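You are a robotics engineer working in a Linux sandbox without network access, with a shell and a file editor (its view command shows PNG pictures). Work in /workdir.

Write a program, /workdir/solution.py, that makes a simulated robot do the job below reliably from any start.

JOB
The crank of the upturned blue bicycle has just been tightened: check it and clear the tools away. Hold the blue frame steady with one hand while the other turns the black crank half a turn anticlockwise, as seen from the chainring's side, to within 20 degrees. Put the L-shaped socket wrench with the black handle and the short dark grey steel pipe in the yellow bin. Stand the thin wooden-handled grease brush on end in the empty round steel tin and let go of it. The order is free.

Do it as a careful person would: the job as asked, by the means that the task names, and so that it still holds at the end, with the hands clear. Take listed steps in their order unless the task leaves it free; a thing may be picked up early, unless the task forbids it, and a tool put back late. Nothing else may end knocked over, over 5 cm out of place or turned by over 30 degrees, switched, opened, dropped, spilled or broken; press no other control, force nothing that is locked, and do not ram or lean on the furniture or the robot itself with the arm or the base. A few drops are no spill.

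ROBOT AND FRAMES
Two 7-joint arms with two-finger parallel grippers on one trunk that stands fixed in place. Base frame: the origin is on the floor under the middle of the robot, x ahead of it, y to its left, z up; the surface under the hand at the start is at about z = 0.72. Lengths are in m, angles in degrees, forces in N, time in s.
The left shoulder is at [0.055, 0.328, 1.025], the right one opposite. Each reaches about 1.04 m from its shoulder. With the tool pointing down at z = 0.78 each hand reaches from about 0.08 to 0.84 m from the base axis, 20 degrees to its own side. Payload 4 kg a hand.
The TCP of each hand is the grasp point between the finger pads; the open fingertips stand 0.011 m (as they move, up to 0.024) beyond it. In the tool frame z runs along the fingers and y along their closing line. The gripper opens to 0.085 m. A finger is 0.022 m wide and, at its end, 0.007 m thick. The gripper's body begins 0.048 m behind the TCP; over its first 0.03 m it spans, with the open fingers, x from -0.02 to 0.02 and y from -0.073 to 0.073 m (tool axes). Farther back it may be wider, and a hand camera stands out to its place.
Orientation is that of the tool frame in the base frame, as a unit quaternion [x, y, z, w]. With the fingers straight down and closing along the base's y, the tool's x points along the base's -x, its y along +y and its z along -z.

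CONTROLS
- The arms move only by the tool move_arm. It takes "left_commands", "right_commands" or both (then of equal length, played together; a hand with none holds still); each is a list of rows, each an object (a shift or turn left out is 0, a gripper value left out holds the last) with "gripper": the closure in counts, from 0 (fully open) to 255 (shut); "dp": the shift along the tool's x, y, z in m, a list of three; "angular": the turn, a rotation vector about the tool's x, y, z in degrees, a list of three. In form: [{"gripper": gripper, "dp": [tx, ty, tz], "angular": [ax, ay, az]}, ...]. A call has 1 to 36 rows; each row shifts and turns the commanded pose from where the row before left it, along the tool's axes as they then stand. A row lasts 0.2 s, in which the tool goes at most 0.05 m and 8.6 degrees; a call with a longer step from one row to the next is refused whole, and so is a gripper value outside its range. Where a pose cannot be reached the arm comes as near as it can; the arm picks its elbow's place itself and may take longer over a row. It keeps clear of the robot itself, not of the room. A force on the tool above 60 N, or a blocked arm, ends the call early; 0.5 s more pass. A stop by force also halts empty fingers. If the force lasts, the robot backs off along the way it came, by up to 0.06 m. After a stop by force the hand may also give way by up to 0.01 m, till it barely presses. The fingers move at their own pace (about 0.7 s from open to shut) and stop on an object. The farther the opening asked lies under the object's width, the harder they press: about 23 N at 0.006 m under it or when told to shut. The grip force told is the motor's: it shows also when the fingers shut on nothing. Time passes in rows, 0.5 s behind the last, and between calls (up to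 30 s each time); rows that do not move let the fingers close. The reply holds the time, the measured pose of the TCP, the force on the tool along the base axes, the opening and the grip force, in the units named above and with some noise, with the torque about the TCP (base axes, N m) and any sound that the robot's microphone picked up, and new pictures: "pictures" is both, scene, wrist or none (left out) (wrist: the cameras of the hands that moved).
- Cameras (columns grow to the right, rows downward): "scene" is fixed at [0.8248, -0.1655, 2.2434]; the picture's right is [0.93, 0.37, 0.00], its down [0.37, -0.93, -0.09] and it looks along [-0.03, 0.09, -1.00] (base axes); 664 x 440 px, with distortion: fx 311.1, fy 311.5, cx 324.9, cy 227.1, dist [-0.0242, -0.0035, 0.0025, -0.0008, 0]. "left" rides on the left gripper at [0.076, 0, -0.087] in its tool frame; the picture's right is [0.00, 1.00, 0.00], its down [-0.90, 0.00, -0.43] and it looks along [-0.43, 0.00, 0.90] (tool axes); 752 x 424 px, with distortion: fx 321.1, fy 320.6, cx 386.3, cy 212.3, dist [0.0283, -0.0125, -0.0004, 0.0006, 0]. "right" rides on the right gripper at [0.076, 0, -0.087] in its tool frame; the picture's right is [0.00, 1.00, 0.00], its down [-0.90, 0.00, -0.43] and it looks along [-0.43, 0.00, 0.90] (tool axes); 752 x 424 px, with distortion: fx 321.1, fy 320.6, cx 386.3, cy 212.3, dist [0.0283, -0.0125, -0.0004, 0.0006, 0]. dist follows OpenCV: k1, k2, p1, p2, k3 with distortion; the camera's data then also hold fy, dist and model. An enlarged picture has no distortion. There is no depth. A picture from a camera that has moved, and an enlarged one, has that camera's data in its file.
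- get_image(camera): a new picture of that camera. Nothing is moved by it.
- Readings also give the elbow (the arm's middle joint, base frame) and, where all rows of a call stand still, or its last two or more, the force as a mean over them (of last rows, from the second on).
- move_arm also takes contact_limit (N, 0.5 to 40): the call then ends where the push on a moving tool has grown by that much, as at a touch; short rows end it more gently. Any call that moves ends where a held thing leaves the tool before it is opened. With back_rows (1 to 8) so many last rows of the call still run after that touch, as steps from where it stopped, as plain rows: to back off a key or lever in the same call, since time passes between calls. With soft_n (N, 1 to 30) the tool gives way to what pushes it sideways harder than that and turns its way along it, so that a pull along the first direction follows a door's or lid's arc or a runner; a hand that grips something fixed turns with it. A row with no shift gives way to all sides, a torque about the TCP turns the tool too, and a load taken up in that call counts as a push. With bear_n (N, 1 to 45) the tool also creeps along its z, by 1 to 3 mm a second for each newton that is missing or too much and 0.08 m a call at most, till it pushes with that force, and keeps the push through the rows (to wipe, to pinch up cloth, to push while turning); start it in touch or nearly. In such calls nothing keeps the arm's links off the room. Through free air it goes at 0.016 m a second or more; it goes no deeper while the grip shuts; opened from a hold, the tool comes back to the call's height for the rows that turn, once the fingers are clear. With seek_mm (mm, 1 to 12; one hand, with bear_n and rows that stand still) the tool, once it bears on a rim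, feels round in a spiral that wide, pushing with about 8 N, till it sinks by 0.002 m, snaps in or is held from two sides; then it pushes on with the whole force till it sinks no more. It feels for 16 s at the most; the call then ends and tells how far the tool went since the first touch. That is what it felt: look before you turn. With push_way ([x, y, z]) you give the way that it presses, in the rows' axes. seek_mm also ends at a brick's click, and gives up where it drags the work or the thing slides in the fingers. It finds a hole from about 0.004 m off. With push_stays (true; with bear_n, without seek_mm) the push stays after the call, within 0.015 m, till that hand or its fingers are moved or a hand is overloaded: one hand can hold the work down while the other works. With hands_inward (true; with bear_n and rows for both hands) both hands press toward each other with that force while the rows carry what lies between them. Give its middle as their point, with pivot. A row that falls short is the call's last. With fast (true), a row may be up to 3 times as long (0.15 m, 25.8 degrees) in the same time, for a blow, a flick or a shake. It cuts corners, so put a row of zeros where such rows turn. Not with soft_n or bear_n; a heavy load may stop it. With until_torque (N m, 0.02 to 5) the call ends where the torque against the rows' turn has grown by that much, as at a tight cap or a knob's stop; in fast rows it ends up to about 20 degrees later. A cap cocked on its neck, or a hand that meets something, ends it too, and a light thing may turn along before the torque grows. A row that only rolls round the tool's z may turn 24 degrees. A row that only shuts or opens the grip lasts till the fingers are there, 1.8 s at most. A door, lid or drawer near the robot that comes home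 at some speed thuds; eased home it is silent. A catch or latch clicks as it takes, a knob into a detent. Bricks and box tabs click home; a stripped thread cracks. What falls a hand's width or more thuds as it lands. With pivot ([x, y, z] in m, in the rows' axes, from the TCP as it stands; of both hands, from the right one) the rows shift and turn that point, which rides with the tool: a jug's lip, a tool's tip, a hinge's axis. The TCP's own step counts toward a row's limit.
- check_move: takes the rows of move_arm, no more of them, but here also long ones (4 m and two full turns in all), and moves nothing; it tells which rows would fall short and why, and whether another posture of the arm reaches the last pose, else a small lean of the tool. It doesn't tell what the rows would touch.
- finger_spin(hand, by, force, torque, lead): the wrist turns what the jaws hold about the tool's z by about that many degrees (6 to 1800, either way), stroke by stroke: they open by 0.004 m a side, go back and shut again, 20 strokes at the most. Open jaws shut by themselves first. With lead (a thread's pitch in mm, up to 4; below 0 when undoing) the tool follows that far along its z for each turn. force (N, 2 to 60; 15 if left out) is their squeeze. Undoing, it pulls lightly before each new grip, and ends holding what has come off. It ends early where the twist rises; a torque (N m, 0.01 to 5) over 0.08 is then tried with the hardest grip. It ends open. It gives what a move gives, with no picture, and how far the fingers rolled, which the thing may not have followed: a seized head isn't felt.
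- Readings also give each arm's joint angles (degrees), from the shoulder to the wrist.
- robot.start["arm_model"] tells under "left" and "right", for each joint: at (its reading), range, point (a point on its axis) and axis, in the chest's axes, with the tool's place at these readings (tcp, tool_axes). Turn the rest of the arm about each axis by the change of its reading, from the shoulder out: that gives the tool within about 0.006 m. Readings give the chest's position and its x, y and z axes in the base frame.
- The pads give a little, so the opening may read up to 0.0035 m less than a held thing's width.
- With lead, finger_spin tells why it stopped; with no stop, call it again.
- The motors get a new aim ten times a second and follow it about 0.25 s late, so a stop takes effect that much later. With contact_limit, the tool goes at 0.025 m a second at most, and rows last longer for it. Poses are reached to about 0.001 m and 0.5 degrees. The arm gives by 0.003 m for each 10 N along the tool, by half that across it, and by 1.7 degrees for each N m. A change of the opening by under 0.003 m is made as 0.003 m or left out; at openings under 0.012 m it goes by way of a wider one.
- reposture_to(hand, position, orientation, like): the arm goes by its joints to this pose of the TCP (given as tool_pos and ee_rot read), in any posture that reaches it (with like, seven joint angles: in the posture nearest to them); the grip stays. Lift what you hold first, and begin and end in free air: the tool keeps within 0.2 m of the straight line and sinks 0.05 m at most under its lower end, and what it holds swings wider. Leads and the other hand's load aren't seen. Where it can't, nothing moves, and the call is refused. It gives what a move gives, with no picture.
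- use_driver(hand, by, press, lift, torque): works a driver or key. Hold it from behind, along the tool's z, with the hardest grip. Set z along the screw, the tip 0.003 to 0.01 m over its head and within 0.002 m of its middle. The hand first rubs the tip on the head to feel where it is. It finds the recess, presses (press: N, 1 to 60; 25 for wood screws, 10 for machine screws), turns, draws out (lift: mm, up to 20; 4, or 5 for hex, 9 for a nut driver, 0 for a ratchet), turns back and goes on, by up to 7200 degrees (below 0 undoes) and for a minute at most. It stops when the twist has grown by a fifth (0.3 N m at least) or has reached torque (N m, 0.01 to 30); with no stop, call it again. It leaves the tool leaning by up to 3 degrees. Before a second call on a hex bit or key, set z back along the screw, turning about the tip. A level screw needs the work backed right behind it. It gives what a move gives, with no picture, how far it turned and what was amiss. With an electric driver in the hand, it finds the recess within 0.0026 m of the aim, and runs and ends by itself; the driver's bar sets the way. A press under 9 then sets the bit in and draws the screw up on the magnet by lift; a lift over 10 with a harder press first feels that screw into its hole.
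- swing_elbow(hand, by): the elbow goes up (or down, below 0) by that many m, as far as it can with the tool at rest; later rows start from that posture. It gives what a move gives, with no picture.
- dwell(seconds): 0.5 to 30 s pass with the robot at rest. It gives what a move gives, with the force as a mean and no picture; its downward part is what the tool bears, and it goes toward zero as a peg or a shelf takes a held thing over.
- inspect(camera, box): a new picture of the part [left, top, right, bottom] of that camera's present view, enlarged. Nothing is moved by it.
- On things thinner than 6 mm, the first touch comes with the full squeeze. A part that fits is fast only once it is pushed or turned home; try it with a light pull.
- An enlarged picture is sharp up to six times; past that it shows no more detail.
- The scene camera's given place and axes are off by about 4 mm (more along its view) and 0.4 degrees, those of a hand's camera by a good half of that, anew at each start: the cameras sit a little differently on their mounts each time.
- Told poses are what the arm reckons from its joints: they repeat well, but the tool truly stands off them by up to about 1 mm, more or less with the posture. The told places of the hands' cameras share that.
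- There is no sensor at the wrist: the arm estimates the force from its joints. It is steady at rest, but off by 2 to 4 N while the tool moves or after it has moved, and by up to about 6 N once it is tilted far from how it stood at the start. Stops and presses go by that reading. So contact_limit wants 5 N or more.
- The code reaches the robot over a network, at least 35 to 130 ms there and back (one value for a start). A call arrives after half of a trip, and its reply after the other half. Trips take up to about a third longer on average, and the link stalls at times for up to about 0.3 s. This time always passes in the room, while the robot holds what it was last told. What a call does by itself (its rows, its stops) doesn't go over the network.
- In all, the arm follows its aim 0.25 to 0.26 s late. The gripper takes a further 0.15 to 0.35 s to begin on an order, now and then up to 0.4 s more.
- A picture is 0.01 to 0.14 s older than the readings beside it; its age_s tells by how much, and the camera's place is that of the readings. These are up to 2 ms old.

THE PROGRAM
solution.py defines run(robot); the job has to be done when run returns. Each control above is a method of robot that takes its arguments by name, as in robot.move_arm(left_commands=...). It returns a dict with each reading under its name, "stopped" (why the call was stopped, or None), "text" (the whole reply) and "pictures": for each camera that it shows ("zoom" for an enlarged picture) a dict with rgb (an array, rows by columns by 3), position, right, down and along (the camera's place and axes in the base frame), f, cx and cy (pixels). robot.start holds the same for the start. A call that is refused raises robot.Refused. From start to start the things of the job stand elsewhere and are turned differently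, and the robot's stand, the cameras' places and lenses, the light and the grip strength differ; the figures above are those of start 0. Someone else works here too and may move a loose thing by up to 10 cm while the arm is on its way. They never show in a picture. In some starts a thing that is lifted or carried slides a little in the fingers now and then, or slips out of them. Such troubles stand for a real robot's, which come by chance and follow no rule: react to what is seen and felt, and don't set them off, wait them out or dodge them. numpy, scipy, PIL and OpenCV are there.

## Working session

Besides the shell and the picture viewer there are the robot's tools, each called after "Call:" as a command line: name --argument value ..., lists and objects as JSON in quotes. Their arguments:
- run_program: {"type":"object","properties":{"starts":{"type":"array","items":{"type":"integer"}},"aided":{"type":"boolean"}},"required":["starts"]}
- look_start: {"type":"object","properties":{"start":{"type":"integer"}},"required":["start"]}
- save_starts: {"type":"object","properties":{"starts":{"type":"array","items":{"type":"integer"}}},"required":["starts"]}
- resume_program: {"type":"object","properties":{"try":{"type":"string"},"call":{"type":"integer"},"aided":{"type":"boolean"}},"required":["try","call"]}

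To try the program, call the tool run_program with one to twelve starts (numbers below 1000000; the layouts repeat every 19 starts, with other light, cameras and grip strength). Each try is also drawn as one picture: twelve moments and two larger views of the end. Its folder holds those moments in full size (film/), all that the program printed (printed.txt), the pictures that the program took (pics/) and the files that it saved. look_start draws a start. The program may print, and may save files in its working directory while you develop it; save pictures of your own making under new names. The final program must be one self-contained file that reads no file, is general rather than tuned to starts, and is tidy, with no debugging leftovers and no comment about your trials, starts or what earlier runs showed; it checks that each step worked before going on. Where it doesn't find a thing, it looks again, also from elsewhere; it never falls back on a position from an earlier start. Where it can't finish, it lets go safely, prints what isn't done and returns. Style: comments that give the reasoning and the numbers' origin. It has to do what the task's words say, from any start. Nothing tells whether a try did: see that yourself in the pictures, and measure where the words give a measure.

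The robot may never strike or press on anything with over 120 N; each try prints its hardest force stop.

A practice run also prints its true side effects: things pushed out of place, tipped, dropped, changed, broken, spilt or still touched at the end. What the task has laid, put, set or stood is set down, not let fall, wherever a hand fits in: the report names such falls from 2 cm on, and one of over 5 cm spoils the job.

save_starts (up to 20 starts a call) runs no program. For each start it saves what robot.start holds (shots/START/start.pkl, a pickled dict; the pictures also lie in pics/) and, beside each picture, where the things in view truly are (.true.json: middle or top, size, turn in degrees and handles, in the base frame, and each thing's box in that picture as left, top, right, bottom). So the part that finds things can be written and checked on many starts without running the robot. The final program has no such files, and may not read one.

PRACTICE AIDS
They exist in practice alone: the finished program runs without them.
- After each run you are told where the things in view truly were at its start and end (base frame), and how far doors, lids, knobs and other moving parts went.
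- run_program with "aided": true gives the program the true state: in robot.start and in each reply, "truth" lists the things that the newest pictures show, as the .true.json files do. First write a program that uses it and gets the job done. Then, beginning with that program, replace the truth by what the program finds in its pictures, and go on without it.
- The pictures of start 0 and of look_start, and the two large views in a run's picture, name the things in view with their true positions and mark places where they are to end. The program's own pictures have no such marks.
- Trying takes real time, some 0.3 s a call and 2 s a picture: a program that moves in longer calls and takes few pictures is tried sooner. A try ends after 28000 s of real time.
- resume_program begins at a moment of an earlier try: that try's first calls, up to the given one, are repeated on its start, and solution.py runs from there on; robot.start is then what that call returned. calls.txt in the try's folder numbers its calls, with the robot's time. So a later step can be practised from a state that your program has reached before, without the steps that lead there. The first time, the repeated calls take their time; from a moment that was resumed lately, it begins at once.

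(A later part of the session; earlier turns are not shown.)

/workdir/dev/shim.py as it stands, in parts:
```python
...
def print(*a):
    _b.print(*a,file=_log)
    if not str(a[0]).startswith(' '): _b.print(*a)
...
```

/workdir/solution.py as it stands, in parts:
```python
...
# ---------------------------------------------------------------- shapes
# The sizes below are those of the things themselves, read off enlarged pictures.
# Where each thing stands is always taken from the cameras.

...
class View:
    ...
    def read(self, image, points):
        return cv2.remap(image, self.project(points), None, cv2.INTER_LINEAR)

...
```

```bash
cd /workdir && sed -n 861,1280p solution.py
```

```text
        self.chain = Chain(robot.start, side)
        self.held = self.hold = None    # the tool in the fingers, and its pose in the hand
        self.reading = robot.start
        self.aim = self.pose            # rows count from the pose last commanded
        self.tallest = BIN_TOP          # the highest thing on the floor that it has to cross
        self.offset = camera_offset(robot.start["pictures"][side], self.pose)

    @property
    def pose(self):
        pose = shift(*self.reading[self.side + "_tool_pos"])
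        pose[:3, :3] = Rotation.from_quat(self.reading[self.side + "_ee_rot"]).as_matrix()
        return pose

    @property
    def joints(self):
        return np.radians(self.reading[self.side + "_joint angles"])

    @property
    def opening(self):
        return self.reading[self.side + "_opening"]

    def at(self, pose, distance=0.004, angle=2.0):
        off, turned = apart(self.pose, pose)
        return off < distance and turned < angle

    def _feel_load(self):
        """Fingers that have lost their load shut on nothing."""
        if self.held and self.opening < self.held.radius:
            tool, self.held = self.held, None
            raise Lost(tool, self.pose @ self.hold)

    def _send(self, rows, aim, **options):
        """Play rows that end at aim. After a stop the robot goes on from where the hand stands."""
        try:
            self.reading = self.robot.move_arm(**{self.side + "_commands": rows}, **options)
        except self.robot.Refused as refusal:
            raise Trouble(f"a move was refused ({refusal})") from refusal
        self.aim = self.pose if self.reading["stopped"] else aim
        self._feel_load()
        return self.reading["stopped"]

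    def move(self, way, step=0.04, angle=7.5, **options):
        """Go in straight lines through the poses of way. Returns why it stopped early, or None."""
        poses = [self.aim]
        for goal in way:
            poses += between(poses[-1], goal, step, angle)
        for first in range(0, len(poses) - 1, 36):                  # 36 rows to a call
            part = poses[first:first + 37]
            rows = [{"dp": (inverse(a) @ b)[:3, 3].tolist(), "angular": twist(a, b).tolist()}
                    for a, b in zip(part, part[1:])]
            if stopped := self._send(rows, part[-1], **options):
                return stopped
        if not self.at(self.aim, 0.002, 1.0):                       # an outstretched arm lags
            if stopped := self._send([{}, {}], self.aim):
                return stopped
        if not self.at(self.aim, 0.003, 1.5):                       # it fell short, or gave way
            self.aim = self.pose
        return None

    def go(self, way, **options):
        """Move where nothing should be met, and make sure of arriving."""
        stopped = self.move(way, **options)
        if not stopped and not self.at(way[-1], 0.003, 1.5):
            stopped = self.move(way[-1:], **options)
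        if stopped or not self.at(way[-1]):
            raise Trouble(f"the {self.side} hand did not get to its place ({stopped or 'out of reach'})")

    def grip(self, opening):
        """Set the opening (0.335 mm to a count); 0 presses with the whole force."""
        if opening and abs(opening - self.opening) < 0.002:
            return
        before = self.pose
        self._send([{"gripper": int(np.clip(round(255 - opening / 0.000335), 0, 255))}], self.aim)
        if not self.at(before, 0.0015):     # closing fingers draw the hand onto a fixed thing
            self.aim = self.pose

    def look(self):
        """A new picture from this hand's camera. It also shows how the load lies in the fingers."""
        picture = self.robot.get_image(camera=self.side)["pictures"][self.side]
        view = View(picture, self.pose[:3, :3] @ self.offset)
        view.cover_hand(self.pose, self.opening)
        if self.held:
            self.hold = find_hold(self.held, view, self.pose, self.hold)
            view.cover_tool(self.held, self.pose @ self.hold)
        return view

    def reposture(self, pose, q):
        """Go to pose by the joints, into posture q. Returns whether the robot found a way."""
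        try:
            self.reading = self.robot.reposture_to(
                hand=self.side, position=pose[:3, 3].tolist(), like=np.degrees(q).tolist(),
                orientation=Rotation.from_matrix(pose[:3, :3]).as_quat().tolist())
        except self.robot.Refused:
            return False
        arrived = not self.reading["stopped"] and self.at(pose, 0.01, 4)
        self.aim = pose if arrived else self.pose
        self._feel_load()
        return arrived

    def raised(self, pose, q, level):
        """The pose lifted to level, and drawn in as far as an outstretched arm needs for that."""
        rise = max(level - pose[2, 3], 0)
        inward = unit((self.chain.points[1] - pose[:3, 3]) * (1, 1, 0))
        poses = np.array([shift(*rise * (Z + share * inward)) @ pose for share in (0, 0.25, 0.5, 0.8)])
        postures, reached = self.chain.solve(poses, np.tile(q, (len(poses), 1)))
        easy = reached & (postures[:, 3] > min(q[3], np.radians(25)) - 0.02)    # elbow still bent
        return poses[easy.argmax()]

    def rise(self, level, step):
        """Go up to level, if the hand is lower."""
        if self.aim[2, 3] < level - 0.002:
            self.go([self.raised(self.aim, self.joints, level)], step=step)

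    def travel(self, goal, q=None):
        """Cross over everything on the floor to goal, and arrive in the posture q.

        The TCP goes straight, but the hand turns as it would if all joints ran evenly to q: that
        picks the way round that keeps the last joint off its limit.
        """
        if q is None:
            (q,), (strain,) = self.chain.postures([[goal]], self.joints)
            if np.isinf(strain):
                raise Trouble(f"a place is out of the {self.side} arm's reach")
        # A move by the joints may sag by 0.05 m; a load may tip a little further than it was seen.
        level, step = FLOOR + self.tallest + 0.1, 0.04
        if self.held:
            load = placed(np.array([self.aim, goal]) @ self.hold, self.held.balls[:, :3])
            hanging = ([[self.aim[2, 3]], [goal[2, 3]]] - load[..., 2]).max()
            level, step = FLOOR + self.tallest + 0.05 + max(hanging, 0.035), 0.03
        self.rise(level, step)
        end = self.raised(goal, q, level)
        change = np.degrees(np.abs(q - self.joints).max())
        count = 1 + int(change / (25 if self.held else 60))
        postures = np.linspace(self.joints, q, count + 1)[1:]
        way = self.chain.forward(postures)[0]
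        way[:, :3, 3] = np.linspace(self.aim[:3, 3], end[:3, 3], count + 1)[1:]
        way[-1] = end
        postures = self.chain.solve(way, postures)[0]
        if self.held or change < 45:
            # Rows are smooth, but the robot places the elbow itself; where that has strayed far
            # from the plan, it is put right at the end.
            stopped = self.move(way, step)
            if stopped:
                raise Trouble(f"the {self.side} hand was stopped on its way ({stopped})")
            if not self.at(end, 0.02, 5) or np.degrees(np.abs(self.joints - postures[-1]).max()) > 50:
                self.reposture(end, postures[-1])
        else:
            # Hops by the joints, short enough to stay near the straight line.
            for pose, posture in zip(way, postures):
                self.reposture(pose, posture)
        if not np.allclose(self.aim, goal, atol=1e-4):
            self.go([goal], step=step)


# ---------------------------------------------------------------- the job

CRUISE = FLOOR + 0.185      # a TCP this high keeps fingers and load 0.03 m over the bin's rim
DOWN = turn(X, 180)         # fingers down, with the hand's camera on the +x side
PLAY = 0.012                # how much wider than a tool the fingers open round it
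TOUCH = 6.0                 # N: the lightest contact that stands out of the force reading's drift
BUMP = 10.0                 # N: for longer moves, over which the reading drifts further
ROUNDS = 25                 # enough for a tool that needs passing across and slips every other time
# The hand's pose in a frame at its camera whose z axis is a line of sight. That line runs 15 degrees
# off the tool's z axis: through the middle of the part of the picture that the fingers leave free.
GAZE = turn(Y, 15) @ shift(*-CAMERA)

# Spots on the floor to look at, with the distance to look from. The first four show all that the
# hands reach; the others show it from elsewhere, for what was hidden or in glare.
LOOKOUTS = [[(0.42, 0.22, 0.55), (0.42, -0.2, 0.55), (0.78, -0.16, 0.42), (0.72, 0.16, 0.42)],
            [(0.36, 0.0, 0.4), (0.58, -0.05, 0.4), (0.58, -0.4, 0.4), (0.34, -0.42, 0.4)],
            [(0.34, 0.4, 0.45), (0.56, 0.34, 0.45), (0.84, -0.36, 0.36), (0.86, -0.06, 0.34)]]


def lifted(pose, height):
    """Pose, raised to a TCP height."""
    return shift(z=height - pose[2, 3]) @ pose


def levelled(pose):
    """The pose with the same origin and compass direction whose z axis points up."""
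    return shift(*pose[:3, 3]) @ turn(Z, heading(pose))


def gazing(camera, target, roll=0):
    """The hand's pose that has its camera at this place, aimed at the target and rolled this far
    from upright."""
    way = np.subtract(target, camera)
    return aimed(camera, way, np.cross(way, Z)) @ turn(Z, roll) @ GAZE


class Job:
    def __init__(self, robot):
        self.left, self.right = self.arms = Arm(robot, "left"), Arm(robot, "right")
        self.where = {}             # the pose at which each thing has been seen
        self.presumed = {}          # where to look first for a thing that was let go, or has strayed
        self.stray = np.zeros(2)    # how far the lookouts are shifted
        self.chance = np.random.default_rng(0)
        self.floor = FloorMap()
        self.crank_goal = None      # the angle half a turn on from the first one seen
        self.last_grasp = None
        self.misses = []            # grasps that did not get hold of their tool

    # ------------------------------------------------------------ common

    @property
    def holder(self):
        return next((arm for arm in self.arms if arm.held), None)

    def solids(self, *but):
        """Everything known to be in the way, except the things named."""
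        shapes = {BIKE: bike_solids, BIN: bin_solids, TIN: tin_solids,
                  WRENCH: WRENCH.solids, PIPE: PIPE.solids, BRUSH: BRUSH.solids}
        return ROBOT_STAND + [solid for thing, pose in self.where.items() if thing not in but
                              for solid in shapes[thing](pose)]

    @staticmethod
    def easiest(arm, paths, costs, batch=24):
        """The path with the least cost and strain together, as (path, first posture, that sum),
        or None. Paths are tried cheapest first, until no further one can win."""
        order = [k for k in np.argsort(costs) if np.isfinite(costs[k])]
        best, now = None, arm.joints if arm.held else None
        for first in range(0, len(order), batch):
            part = order[first:first + batch]
            if best and costs[part[0]] >= best[2]:
                break
            postures, strains = arm.chain.postures([paths[k] for k in part], now)
            sums = strains + [costs[k] for k in part]
            k = sums.argmin()
            if sums[k] < (best[2] if best else np.inf):
                best = paths[part[k]], postures[k], sums[k]
        return best

    @staticmethod
    def rest(arm):
        """Go out to the arm's own side, where it is in the way of nothing."""
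        aside = shift(0.33, 0.55 * arm.outward, FLOOR + 0.42) @ DOWN
        if not arm.at(aside, 0.02, 10):
            arm.travel(aside)

    def other(self, arm):
        return self.left if arm is self.right else self.right

    def unfold(self):
        """Turn each hand's camera outward, which brings all joints near the middle of their range."""
        for arm in self.arms:
            goal = shift(*arm.pose[:3, 3]) @ DOWN
            if not arm.reposture(goal, arm.chain.postures([[goal]])[0][0]):
                arm.travel(goal)
        return True

    # ------------------------------------------------------------ looking

    def look_down(self, x, y, distance):
        """A view of a spot on the floor, from as nearly overhead as the arm and the bicycle allow,
        or None. A hand with a load does the looking itself."""
        arm = self.holder or (self.left if y > 0 else self.right)
        bearing = np.degrees(np.arctan2(y - 0.33 * arm.outward, x))
        slants = np.array([-20, -9, 0, 10, 20, 30, 40])
        poses = np.array([shift(x, y, FLOOR) @ turn(Z, bearing / 2) @ turn(Y, -slant)
                          @ shift(z=distance) @ DOWN @ GAZE for slant in slants])
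        free = clearance(poses, hand_balls(arm.OPEN), self.solids()) > 0.06
        choice = self.easiest(arm, poses[:, None], np.where(free, np.abs(slants) / 40, np.inf))
        if not choice:
            return None
        self.rest(self.other(arm))
        if not arm.held and arm.opening < 0.08:
            arm.grip(arm.OPEN)
        arm.travel(choice[0][0], choice[1])
        view = arm.look()
        self.floor.add(view)
        return view

    def lookouts(self, things, leads):
        """Where to look for these things, in turn: where they are presumed, then all over the floor.
        Meanwhile leads fills with the finds that were not sure, as (margin, thing, pose)."""
        for aside, thing in itertools.product((0, 0.12, -0.12), things):
            if thing in self.presumed and thing not in self.where:
                yield *self.presumed[thing][:2, 3] + (0, aside), 0.5
        followed = []
        for group in LOOKOUTS:
            for x, y, distance in group:
                yield *self.stray + (x, y), distance
            # The best leads get a close look: that shows edges which glare or shade had wiped out.
            for _ in range(3):
                fresh = [(margin, thing, pose) for margin, thing, pose in leads
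                         if thing not in self.where
                         and all(apart(pose, other)[0] > 0.04 for other in followed)]
                if fresh:
                    _, thing, pose = max(fresh, key=lambda lead: lead[0])
                    followed.append(pose)
                    yield *pose[:2, 3] + self.stray / 2, 0.5 if thing == BIN else 0.28

    def search(self, *things):
        """Look until the place of each of these things is known. A doubtful find is taken only if
        no lookout shows a better one."""
        leads = []
        for lookout in self.lookouts(things, leads):
            missing = [thing for thing in things if thing not in self.where]
            if not missing:
                break
            view = self.look_down(*lookout)
            for thing in missing if view else ():
                pose, margin = find(thing, view, self.presumed.get(thing))
                if margin > SURE:
                    self.where[thing] = pose
                elif pose is not None:
                    leads.append((margin, thing, pose))
        else:
            self.stray = self.chance.uniform(-0.06, 0.06, 2)        # the next search gets new views
        for margin, thing, pose in sorted(leads, key=lambda lead: -lead[0]):
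            if margin > 0:
                self.where.setdefault(thing, pose)
        for thing in things:
            self.presumed.pop(thing, None)

    def survey(self):
        """Find everything before anything is moved, so that each is known as an obstacle, too."""
        self.search(BIN, TIN, WRENCH, PIPE, BRUSH)
        return True

    def locate(self, *things):
        self.search(*things)
        for thing in things:
            if thing not in self.where:
                raise Trouble(f"the {thing} is nowhere to be seen")

    def doubt(self, thing):
        self.presumed[thing] = self.where.pop(thing)

    def confirm(self, thing, view):
        """Take a thing's place anew from this view. Returns whether it shows the thing."""
        pose, margin = find(thing, view, self.where[thing])
        if margin > SURE:
            self.where[thing] = pose
        return margin > SURE

    def watch(self, tool, arm):
        """Look at a tool from where the hand is, until two pictures agree. Returns its pose."""
        for _ in range(5):
            before = self.where[tool]
            if not self.confirm(tool, arm.look()):
                self.doubt(tool)
                raise Trouble(f"the {tool} is no longer where it was")
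            off, turned = apart(before, self.where[tool])
            if off < 0.004 and turned < 3:
                return self.where[tool]
        raise Trouble(f"the {tool} does not come to rest")

    # ------------------------------------------------------------ crank

    def find_bike(self):
        """Both hands look ahead; the two pictures together give the frame's place."""
        for x, y, z in ((0.5, 0.25, 1.42), (0.56, 0.2, 1.3)):
            views = []
            for arm in self.arms:
                arm.travel(gazing((x, y * arm.outward, z), (1.0, 0.1 * arm.outward, 1.18)))
                views.append(arm.look())
            if (pose := find_frame(views)) is not None:
                self.where[BIKE] = pose
                return
        raise Trouble("the blue frame is nowhere to be seen")

    def read_crank(self):
        """Look at the chainring from two places; this also sets the frame's place exactly.
        Returns the crank's angle, anticlockwise from the rear."""
        for places in (((0.17, -0.31, 0.03), (0.0, -0.33, 0.04)),
                       ((0.12, -0.3, -0.08), (0.02, -0.3, 0.12))):
            views = []
            for place in places:
                camera, spindle = placed(self.where[BIKE], [place, (0, -CRANK_OUT, 0)])
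                self.right.travel(gazing(camera, spindle))
                views.append(self.right.look())
            if seen := find_crank(views, self.where[BIKE]):
                self.where[BIKE], angle = seen
                return angle
        del self.where[BIKE]
        raise Trouble("the crank cannot be made out")

    @contextlib.contextmanager
    def frame_held(self):
        """The left hand grips the down tube, far enough from the spindle to leave the other hand
        its circle. Whatever happens, it lets go and withdraws at the end."""
        arm, (a, b, radius) = self.left, DOWN_TUBE
        tube = unit(np.subtract(b, a))
        grips = [self.where[BIKE] @ aimed(a + 0.2 * tube + 0.005 * Y, Y, way * np.cross(tube, Y))
                 for way in (1, -1)]
        choice = self.easiest(arm, [[grip @ shift(z=-back) for back in (0.22, 0.15, 0.07, 0.0)]
                                    for grip in grips], [0, 0])
        if not choice:
            raise Trouble("the frame is out of reach")
        path, posture, _ = choice
        arm.travel(path[0], posture)
        try:
            arm.go(path[1:3])
            arm.go(path[3:], contact_limit=BUMP)
            arm.grip(0)
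            if abs(arm.opening - 2 * radius) > 0.012:
                raise Trouble(f"the fingers met {arm.opening:.3f} m, which is not the down tube")
            yield
        finally:
            arm.grip(arm.OPEN)
            arm.move(path[:1])

    def swing_crank(self, begin, end):
        """Take the crank arm with the right hand and carry it from one angle to another."""
        arm, bike = self.right, self.where[BIKE]

        def away(pose):
            """Back along the fingers, then straight out from the bicycle's side."""
            return [pose @ shift(z=-0.05), *[shift(*-out * bike[:3, 1]) @ pose for out in (0.1, 0.16)]]

        # The fingers go just outside the chainring. Leaning outward by 18 degrees, the hand has
        # its wrist on the spindle's axis, so the arm stays nearly still while the hand rolls.
        lean = np.radians(18)
        fingers = np.cos(lean) * Y + np.sin(lean) * X
        grips = [aimed((RING_RADIUS + 0.027, -CRANK_OUT, 0), fingers, way * Z) for way in (1, -1)]
        angles = np.linspace(begin, end, 2 + int(abs(end - begin) / 12))
        arcs = [[bike @ turn(Y, -angle) @ grip for angle in angles] for grip in grips]
        choice = self.easiest(arm, [away(arc[0])[::-1] + arc + away(arc[-1]) for arc in arcs], [0, 0])
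        if not choice:
```

```bash
cd /workdir && sed -n 1281,1700p solution.py
```

```text
            raise Trouble("the crank's circle is out of reach")
        path, posture, _ = choice
        arm.grip(0.05)
        arm.travel(path[0], posture)
        try:
            arm.go(path[1:3])
            arm.go(path[3:4], contact_limit=BUMP)
            arm.grip(0)
            if not 0.012 < arm.opening < 0.028:
                raise Trouble(f"the fingers met {arm.opening:.3f} m, which is not the crank arm")
            if stopped := arm.move(path[4:-3], angle=4.1):          # 20 degrees a second
                raise Trouble(f"the crank did not turn freely ({stopped})")
        finally:
            arm.grip(0.05)
            arm.move(away(arm.aim))
            arm.grip(arm.OPEN)

    def turn_crank(self):
        """Look at the crank and turn it by what is missing. Returns whether nothing was missing."""
        if BIKE not in self.where:
            self.find_bike()
        angle = self.read_crank()
        if self.crank_goal is None:
            self.crank_goal = angle + 180
        missing = (self.crank_goal - angle + 90) % 360 - 90
        if abs(missing) < 10:               # half of the 20 degrees allowed
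            return True
        with self.frame_held():
            self.swing_crank(angle, angle + missing)
        return False

    # ------------------------------------------------------------ taking a tool

    def grasps(self, tool):
        """The ways to take a lying tool, as (tool poses, their costs)."""
        lying = self.where[tool]
        opening = 2 * tool.radius + PLAY
        tips = [(x, y * (opening / 2 + 0.0075), fingertip(opening - PLAY / 2))
                for x in (-0.011, 0.011) for y in (-1, 1)]
        if tool is BRUSH:
            # Leaning toward the handle's end, the hand still points well down once the brush
            # is upright.
            leans = [(0, 30, 0.0), (0, 22, 0.2), (0, 12, 0.5), (0, 0, 0.8), (0, -15, 1.2),
                     (180, -22, 0.6), (180, -10, 0.8), (180, 5, 1.0), (180, 18, 1.2), (180, 30, 1.3)]
        else:
            # Leaning away from its camera, the hand is narrow enough for the bin either way round.
            # But the more it leans, the less of the pads bears on the tool.
            leans = [(flip, pitch, cost) for flip in (0, 180)
                     for pitch, cost in ((0, 0.2), (10, 0.0), (18, 0.3), (26, 0.8), (34, 1.5))]
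        # The wrench goes in with the hand leaning over its socket, so it is taken that way.
        rolls = (-4 * np.sign(lying[2, 2]), 0) if tool is WRENCH else (0,)
        poses, costs = [], []
        for hold, roll, (flip, pitch, cost), aside in itertools.product(
                tool.holds, rolls, leans, (0, -0.003, 0.003)):
            pose = (levelled(lying) @ shift(hold, aside) @ turn(X, roll) @ turn(Z, flip)
                    @ turn(Y, -pitch) @ DOWN)
            # As deep as can be: the lowest corner of a fingertip ends 1.5 mm over the floor.
            sink = (placed(pose, tips)[:, 2].min() - FLOOR - 0.0015) / -pose[2, 2]
            poses.append(pose @ shift(z=sink))
            costs.append(cost + tool.weight * 25 * abs(hold - tool.holds[0]) + 60 * abs(aside)
                         + 0.03 * abs(roll - rolls[0]))
        poses = np.array(poses)
        # A finger that grazes another round tool only rolls it aside, but from all else the hand
        # keeps as far as a place may be misjudged: 4 mm at least, and 12 mm where it can.
        loose = [solid for other in TOOLS if other is not tool and other in self.where
                 for solid in other.solids(self.where[other])]
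        grazes, gaps = clearance(poses, hand_balls(opening), loose), self.room(tool, poses)
        costs = costs + 150 * (np.maximum(0.005 - grazes, 0) + np.maximum(0.012 - gaps, 0))
        # Things that it does not know may be in the way, too. So a grasp like one that has missed
        # costs more, and after two misses it is out.
        unlike = [np.array([apart(pose, miss) for pose in poses]) @ (1 / 0.03, 1 / 40)
                  for miss in self.misses]
        missed = sum(np.maximum(1 - difference, 0) for difference in unlike)
        feasible = (grazes > -0.004) & (gaps > 0.004) & (missed < 1.5)
        return poses, np.where(feasible, costs + missed, np.inf)

    @staticmethod
    def approach(grasp):
        """From over a grasp down into it; the last stretch runs along the fingers."""
        return [lifted(grasp @ shift(z=-0.1), CRUISE), grasp @ shift(z=-0.045), grasp]

    def room(self, tool, grasps):
        """For each grasp, how near the hand comes to anything but the tools on its way down."""
        over, near, goal = np.swapaxes([self.approach(grasp) for grasp in grasps], 0, 1)
        way = [*np.linspace(over, near, 8), *np.linspace(near, goal, 6)]
        hand, solids = hand_balls(2 * tool.radius + PLAY), self.solids(*TOOLS)
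        return np.min([clearance(poses, hand, solids) for poses in way], axis=0)

    def plan_take(self, tool, destination):
        """The best (arm, grasp, posture) for which destination(arm, tool, hold) has a place, or None."""
        poses, costs = self.grasps(tool)
        order = [k for k in np.argsort(costs)[:150] if np.isfinite(costs[k])]
        best, least = None, np.inf
        for arm in self.arms if order else ():
            postures, strains = arm.chain.postures([self.approach(poses[k]) for k in order])
            # Far over on the other arm's side it would come too near that arm.
            sums = costs[order] + strains + 10 * max(-arm.outward * self.where[tool][1, 3] - 0.25, 0)
            tried = []
            for n in np.argsort(sums):
                grasp = poses[order[n]]
                if sums[n] >= least:
                    break
                # Grasps that are turned alike have the same places open to them.
                if any(apart(grasp, other)[1] < 3 for other in tried):
                    continue
                tried.append(grasp)
                place = destination(arm, tool, inverse(grasp) @ self.where[tool])
                if place and sums[n] + place[2] < least:
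                    best, least = (arm, grasp, postures[n]), sums[n] + place[2]
        return best

    def take(self, tool, arm, grasp, posture):
        """Close in on the tool, looking at it again at each stop, then grip and lift it."""
        self.rest(self.other(arm))
        planned = self.where[tool]
        self.misses.append(grasp)   # until it has held
        arm.grip(2 * tool.radius + PLAY)
        arm.travel(self.approach(grasp)[0], posture)
        for close in (False, True):
            seen = self.watch(tool, arm)
            _, near, goal = self.approach(seen @ inverse(planned) @ grasp)
            off, turned = apart(planned, seen)
            if off > 0.015 or turned > 8 or self.room(tool, [goal])[0] < 0.002:
                if close:           # from here, one end of it may be out of the picture
                    self.doubt(tool)
                raise Trouble(f"the {tool} lies {off:.3f} m and {turned:.0f} degrees off the plan")
            arm.go([near], contact_limit=BUMP)
        self.doubt(tool)            # from here on it may be pushed
        arm.move([goal], contact_limit=TOUCH)
        # A finger may come down on something flat, as long as it reaches under the tool's widest part.
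        if not arm.at(goal, max(tool.radius - 0.005, 0.005)):
            raise Trouble(f"the fingers met something beside the {tool}")
        arm.grip(0)
        if abs(arm.opening - 2 * tool.radius) > 0.005:
            met = arm.opening
            arm.grip(max(met, 2 * tool.radius) + 0.007)
            raise Trouble(f"the fingers met {met:.3f} m, which is not the {tool}")
        arm.held, arm.hold = tool, inverse(arm.pose) @ self.presumed.pop(tool)
        arm.hold[1, 3] = 0          # closing has drawn it to the middle
        self.last_grasp = goal
        self.misses.clear()
        arm.go([shift(z=0.04) @ arm.aim], step=0.012)
        arm.look()
        arm.rise(CRUISE, step=0.03)

    def let_go(self, arm):
        tool, arm.held = arm.held, None
        self.presumed[tool] = arm.pose @ arm.hold
        arm.grip(2 * tool.radius + 0.007)

    @staticmethod
    def lying_flat(hold):
        """The hand's pose over a tool that lies along x at the origin, the side up that it was
        taken from."""
        hand = inverse(hold)
        return hand if hand[2, 2] < 0 else turn(X, 180) @ hand

    def carry(self, arm, container, destination):
        """Bring the tool over its container, and see that both are as the plan has them.
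        Returns the path that goes on from there."""
        checked = container != BIN
        for _ in range(5):
            self.locate(container)
            place = destination(arm, arm.held, arm.hold)
            if not place:
                raise Trouble(f"the {arm.side} hand cannot bring the {arm.held} into the {container}")
            path, posture, _ = place
            if arm.at(path[0], 0.03, 12):
                arm.go(path[:1], step=0.02)
            else:
                arm.travel(path[0], posture)
            planned = inverse(self.where[container]) @ path[0] @ arm.hold
            view = arm.look()
            # Little of the bin shows from this close, and in glare too little. If that is not
            # enough, it is sought from above, in case it has been moved.
            if not checked:
                checked = True
                if not self.confirm(BIN, view):
                    self.doubt(BIN)
                    continue
            off, turned = apart(planned, inverse(self.where[container]) @ path[0] @ arm.hold)
            if off < 0.0025 and turned < 1.5:
                return path
        raise Trouble(f"the {arm.held} does not stay lined up with the {container}")

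    # ------------------------------------------------------------ bin

    def place_in_bin(self, arm, tool, hold):
        """Where the hand can lay the tool on the bin's floor: (path, posture, cost) or None."""
        box = self.where[BIN]
        load = np.column_stack([placed(hold, tool.balls[:, :3]), tool.balls[:, 3]])
        hand = hand_balls(2 * tool.radius + 0.007)
        poses, costs = [], []
        for way, roll in itertools.product((0, 180), range(-24, 25, 4)):
            pose = turn(Z, way) @ turn(X, roll) @ self.lying_flat(hold)
            # The knuckles are the widest part, so they go in the middle.
            knuckles = placed(pose, [(0, 0, -0.073)])[0]
            lowest = (placed(pose, load[:, :3])[:, 2] - load[:, 3]).min()
            for along in np.arange(-0.02, 0.025, 0.004):
                poses.append(box @ shift(along, -knuckles[1], BIN_FLOOR - lowest) @ pose)
                costs.append(60 * (-lowest - tool.radius) + abs(roll) / 100)
        poses = np.array(poses)
        balls = np.vstack([hand, load])
        walls = np.min([clearance(shift(z=up) @ poses, balls, bin_solids(box))
                        for up in np.arange(0, 0.13, 0.02)], axis=0)
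        # The pipe has to cross the wrench's socket, but should miss its handle.
        inside = [solid for other in (WRENCH, PIPE) if other in self.where
                  for solid in other.solids(self.where[other])[:2]]
        contents = clearance(poses, balls, inside)
        costs = (costs + 200 * np.maximum(0.008 - walls, 0) + 20 * np.maximum(0.03 - walls, 0)
                 + 100 * np.maximum(0.006 - contents, 0))
        costs[(walls < 0.002) | (clearance(poses, hand, self.solids(BIN, WRENCH, PIPE)) < 0.01)] = np.inf
        return self.easiest(arm, [[lifted(pose, CRUISE), shift(z=0.07) @ pose, pose] for pose in poses],
                            costs)

    def lay_in_bin(self, arm):
        path = self.carry(arm, BIN, self.place_in_bin)
        arm.move([shift(z=-0.003) @ path[-1]], contact_limit=TOUCH)
        self.doubt(BIN)             # so that the outcome is judged by where the bin stands by then
        # It may come to rest on the other tool, which is 0.025 m thick at most.
        if arm.pose[2, 3] > path[-1][2, 3] + 0.035:
            raise Trouble(f"the {arm.held} met something over the bin's floor")
        self.let_go(arm)
        arm.go([path[0]], step=0.02)

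    # ------------------------------------------------------------ floor

    def place_on_floor(self, arm, tool, hold):
        """A free spot that both hands reach, to take the tool anew: (path, posture, cost) or None."""
        hand, flat = hand_balls(0.04), self.lying_flat(hold)
        if (placed(flat, hand[:, :3])[:, 2] - hand[:, 3]).min() < -tool.radius - 0.01:
            return None             # it has swung so far that the hand would meet the floor first
        spots = np.array([shift(x, y, FLOOR + tool.radius) @ turn(Z, yaw)
                          for x in np.arange(0.36, 0.57, 0.025) for y in np.arange(-0.15, 0.151, 0.025)
                          for yaw in range(0, 360, 30)])
        poses = spots @ flat
        spots = poses @ hold
        solids = self.solids(tool)
        gaps = np.minimum(clearance(spots, tool.balls, solids), clearance(poses, hand, solids))
        costs = (30 * np.maximum(0.06 - gaps, 0) + 2 * np.abs(spots[:, 1, 3])
                 + 5 * self.floor.crowding(placed(spots, tool.balls[:, :3])))
        costs[gaps < 0.02] = np.inf
        return self.easiest(arm, [[lifted(pose, CRUISE), pose] for pose in poses], costs)

    def lay_on_floor(self, arm):
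        """Lay the tool on a free spot or, failing that, back where it was taken from."""
        self.search(BIN, TIN)       # one of them may be in doubt
        back = [lifted(self.last_grasp, CRUISE), self.last_grasp], None, 0
        (over, pose), posture, _ = self.place_on_floor(arm, arm.held, arm.hold) or back
        arm.travel(over, posture)
        self.set_down(arm, pose)

    def set_down(self, arm, pose):
        """Lower the hand toward pose until the tool touches, let go and come back up."""
        over = arm.aim
        if not arm.move([shift(z=0.04) @ pose], contact_limit=BUMP):
            arm.move([shift(z=-0.003) @ pose], contact_limit=TOUCH)
        self.let_go(arm)
        arm.go([arm.aim @ shift(z=-0.045), over], step=0.02)

    # ------------------------------------------------------------ tin

    def place_in_tin(self, arm, tool, hold):
        """Where the hand can stand the brush in the tin: (path, posture, cost) or None."""
        # Bristles down, it leans on the rim by 7 degrees. That is past the 5 that tip it over the
        # edge of its foot, so it will not fall the other way, yet a friction of 0.14 keeps that foot
        # from sliding. It leans away from the hand, which then points down more steeply.
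        lean = 7
        # Left to fall onto the rim, it would kick its foot out. So it is brought up against the rim,
        # and on by the 3 mm that the tin's place may be misjudged; the tin gives way by as much.
        foot = TIN_RADIUS - 0.002 + 0.003 - tool.radius - TIN_TOP * np.tan(np.radians(lean))
        standing = (shift(-foot, 0, TIN_FLOOR + 0.001) @ turn(Y, 90 - lean)
                    @ shift(-tool.bars[-1][1][0]) @ self.lying_flat(hold))
        sides = np.array([self.where[TIN] @ turn(Z, yaw) for yaw in range(0, 360, 15)])
        poses = sides @ standing
        gaps = clearance(poses, hand_balls(0.04), self.solids(TIN, tool))
        # The arm, from the gripper's body on, has to stay well over what lies on the floor.
        low = placed(poses, hand_balls(0.04)[:, :3])[..., 2].min(1) < TIN_TOP + FLOOR + 0.02
        costs = np.where((gaps > 0.015) & ~low, 20 * np.maximum(0.05 - gaps, 0), np.inf)
        # It goes down through the middle of the tin and only then over to the rim.
        middles = sides @ shift(0.02) @ standing
        paths = [[shift(z=0.11) @ middle, shift(z=0.02) @ middle, shift(z=0.008) @ pose, pose,
                  pose @ shift(z=-0.08)] for pose, middle in zip(poses, middles)]
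        return self.easiest(arm, paths, costs)

    def tin_has_stayed(self, arm):
        """Look with this hand whether the tin is where it was: from its own side, and slantwise,
        to see under the hand that holds the brush."""
        tin = self.where[TIN]
        out = np.clip(arm.outward * tin[1, 3] + 0.4, 0.33, 0.65)
        rolls = np.arange(-180, 180, 45)
        choice = self.easiest(arm, [[gazing((0.4, out * arm.outward, FLOOR + 0.5), tin[:3, 3], roll)]
                                    for roll in rolls], np.abs(rolls) / 180)
        with contextlib.suppress(Trouble):      # then it looks from where it has got to
            if choice:
                arm.travel(choice[0][0], choice[1])
        pose, margin = find(TIN, arm.look(), tin)
        return margin > SURE and apart(pose, tin)[0] < 0.015    # the brush has that much room

    def stand_in_tin(self, arm):
        # Once the brush is upright the hand's camera looks past the tin. So it looks beforehand,
        # and the other hand looks before the brush is let go. If that one does not see the tin,
        # it is sought from above once more; if it is still there, it was only hidden.
        for again in (False, True):
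            view = self.look_down(*self.where[TIN][:2, 3], 0.32)
            if view and not self.confirm(TIN, view):
                self.doubt(TIN)
            path = self.carry(arm, TIN, self.place_in_tin)
            # It feels for the tin's floor, because even a short fall can make the foot slide out.
            if not arm.move(path[1:3], contact_limit=TOUCH):
                arm.move([shift(z=-0.01) @ path[3]], step=0.002, contact_limit=TOUCH)
            if arm.pose[2, 3] > path[3][2, 3] + 0.015:
                self.doubt(TIN)
                raise Trouble("the brush met something over the tin's floor")
            if again or self.tin_has_stayed(self.other(arm)):
                break
            arm.go(path[2::-1], step=0.02)
        self.let_go(arm)
        self.left.tallest = self.right.tallest = np.ptp(BRUSH.balls[:, 0]) + 2 * BRUSH.radius
        arm.grip(0.05)
        arm.go([path[4]], step=0.02)
        arm.go([shift(z=0.1) @ arm.aim])

    def brush_stands(self):
        """Look at the tin from two sides. Returns whether the brush is seen to stand in it."""
        x, y = self.where[TIN][:2, 3]
        spots = [(x, y + 0.17), (x, y - 0.17), (x + 0.15, y)]
        views = []
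        for view in filter(None, (self.look_down(*spot, 0.45) for spot in spots)):
            self.confirm(TIN, view)
            for other in views:
                if (pose := find_standing([other, view], self.where[TIN])) is not None:
                    self.where[BRUSH] = pose
                    return True
            views.append(view)
        return False

    # ------------------------------------------------------------ one step, from start to end

    def is_home(self, tool, container):
        """Look for the tool and its container. Returns whether the one is in the other."""
        if container == BIN:
            self.locate(tool, BIN)
            inside = placed(inverse(self.where[BIN]) @ self.where[tool], tool.balls[:, :3])
            return (np.abs(inside[:, :2]) < BIN_HALF).all()
        self.locate(TIN)
        # It can be in the tin only if it left the hand over or near the rim.
        last = self.presumed.get(tool)
        if last is not None and last[2, 3] > FLOOR + 0.05 and apart(last, self.where[TIN])[0] < 0.25:
            if self.brush_stands():
                return True
        self.locate(tool)
        return False

    def clear_away(self, tool, container):
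        """Look for the tool and put it in its container. Returns whether it was there already."""
        destination, deliver = ((self.place_in_bin, self.lay_in_bin) if container == BIN
                                else (self.place_in_tin, self.stand_in_tin))
        if self.is_home(tool, container):
            return True
        if not (plan := self.plan_take(tool, destination)):
            # No hand gets it from here to there: it is laid down where both reach it.
            plan, deliver = self.plan_take(tool, self.place_on_floor), self.lay_on_floor
        if not plan:
            self.doubt(tool)
            self.misses.clear()
            raise Trouble(f"no hand can take the {tool} where it lies")
        self.take(tool, *plan)
        deliver(plan[0])
        return False

    def recover(self):
        """Rise out of wherever the hands are, and lay down what they hold."""
        for arm in self.arms:
            arm.rise(CRUISE, step=0.02)
            if arm.held:
                self.lay_on_floor(arm)

    def withdraw(self):
        for arm in self.arms:
            self.rest(arm)
        return True

    def persist(self, step, *arguments):
        """Repeat a step until it sees its work done. Returns whether it came to that."""
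        for _ in range(ROUNDS):
            try:
                self.recover()
                if step(*arguments):
                    return True
            except Lost as lost:
                print(f"Looking again: {lost}.")
                self.presumed[lost.tool] = lost.place
            except Trouble as trouble:
                print(f"Looking again: {trouble}.")
        return False


def run(robot):
    job = Job(robot)
    # The crank comes first, while the hands are empty. The standing brush is the easiest thing to
    # knock over, so it comes last.
    steps = {"unfolding the arms": (job.unfold,),
             "turning the crank by half a turn": (job.turn_crank,),
             "looking over the floor": (job.survey,),
             "putting the socket wrench in the bin": (job.clear_away, WRENCH, BIN),
             "putting the pipe in the bin": (job.clear_away, PIPE, BIN),
             "standing the brush in the tin": (job.clear_away, BRUSH, TIN),
             "taking the hands away": (job.withdraw,)}
    undone = [name for name, step in steps.items() if not job.persist(*step)]
    if arm := job.holder:           # a tool that could not be taken anywhere is set down on the spot
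        with contextlib.suppress(Trouble):
            job.set_down(arm, lifted(arm.aim, FLOOR))
    print("Not done: " + "; ".join(undone) + "." if undone else "Each step is seen to be done.")
```

View /workdir/runs/040_start1038/film.png

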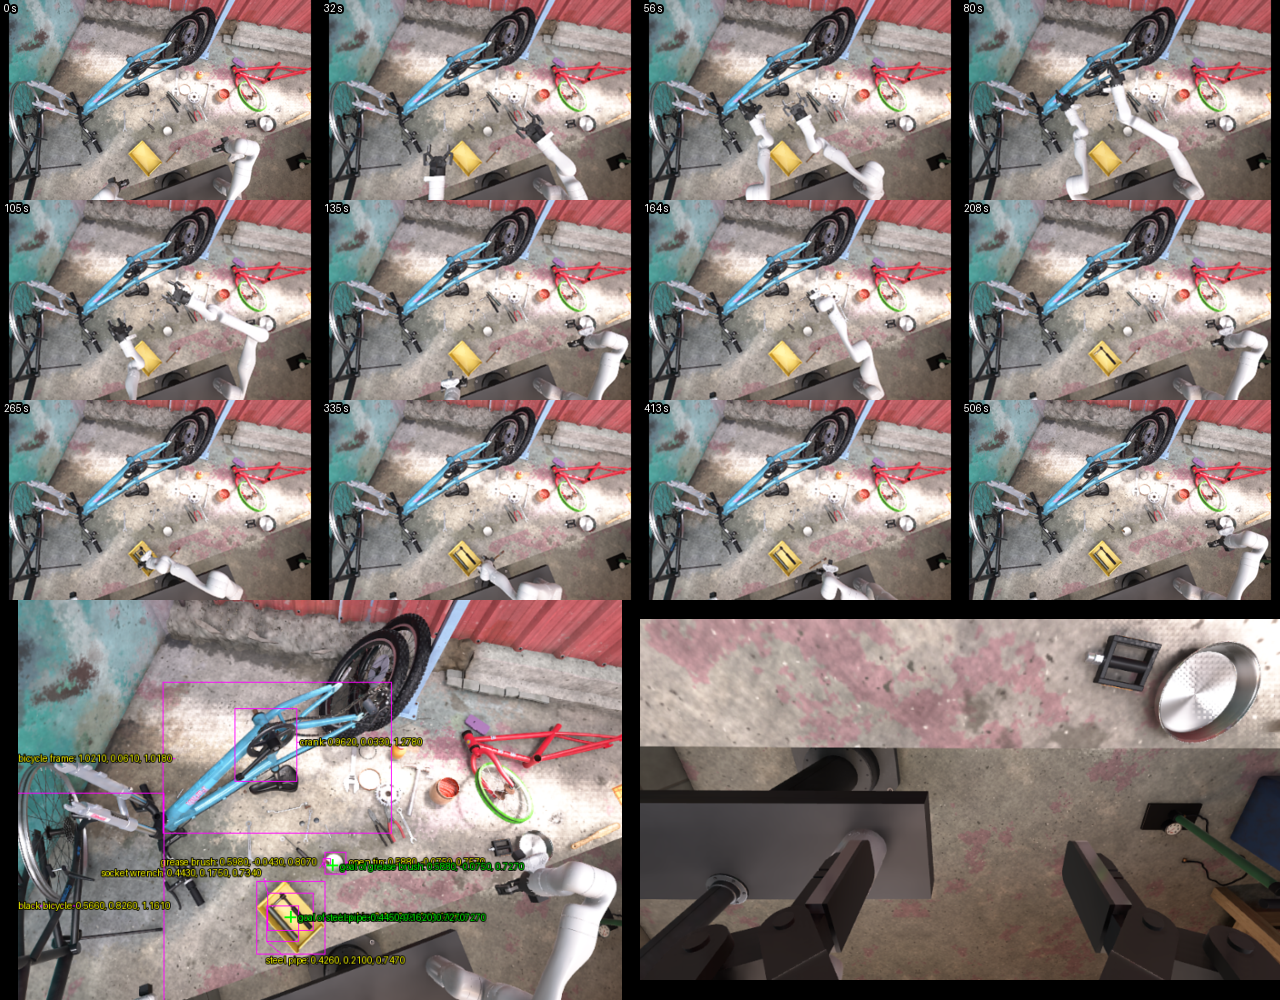

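```bash
cd /workdir && cp solution.py dev/solution_run040.py && python3 - <<'E'
import re, ast
s = open('solution.py').read()
old = s
s = s.replace("# The sizes below are those of the things themselves, read off enlarged pictures.\n",
              "# The sizes below are the measured sizes of the things themselves.\n")
s = re.sub(r"\n+(# -{64} )", r"\n\n\n\1", s)
assert ast.dump(ast.parse(s)) == ast.dump(ast.parse(old))
open('solution.py', 'w').write(s)
E
diff dev/solution_run040.py solution.py; python3 -c "import solution; print('ok')"; md5sum solution.py
```

```text
86c86
< # The sizes below are those of the things themselves, read off enlarged pictures.
---
> # The sizes below are the measured sizes of the things themselves.
244d243
< 
766a766
> 
ok
ff9c2351bef3ad12ec46d894be98d7eb  solution.py
```

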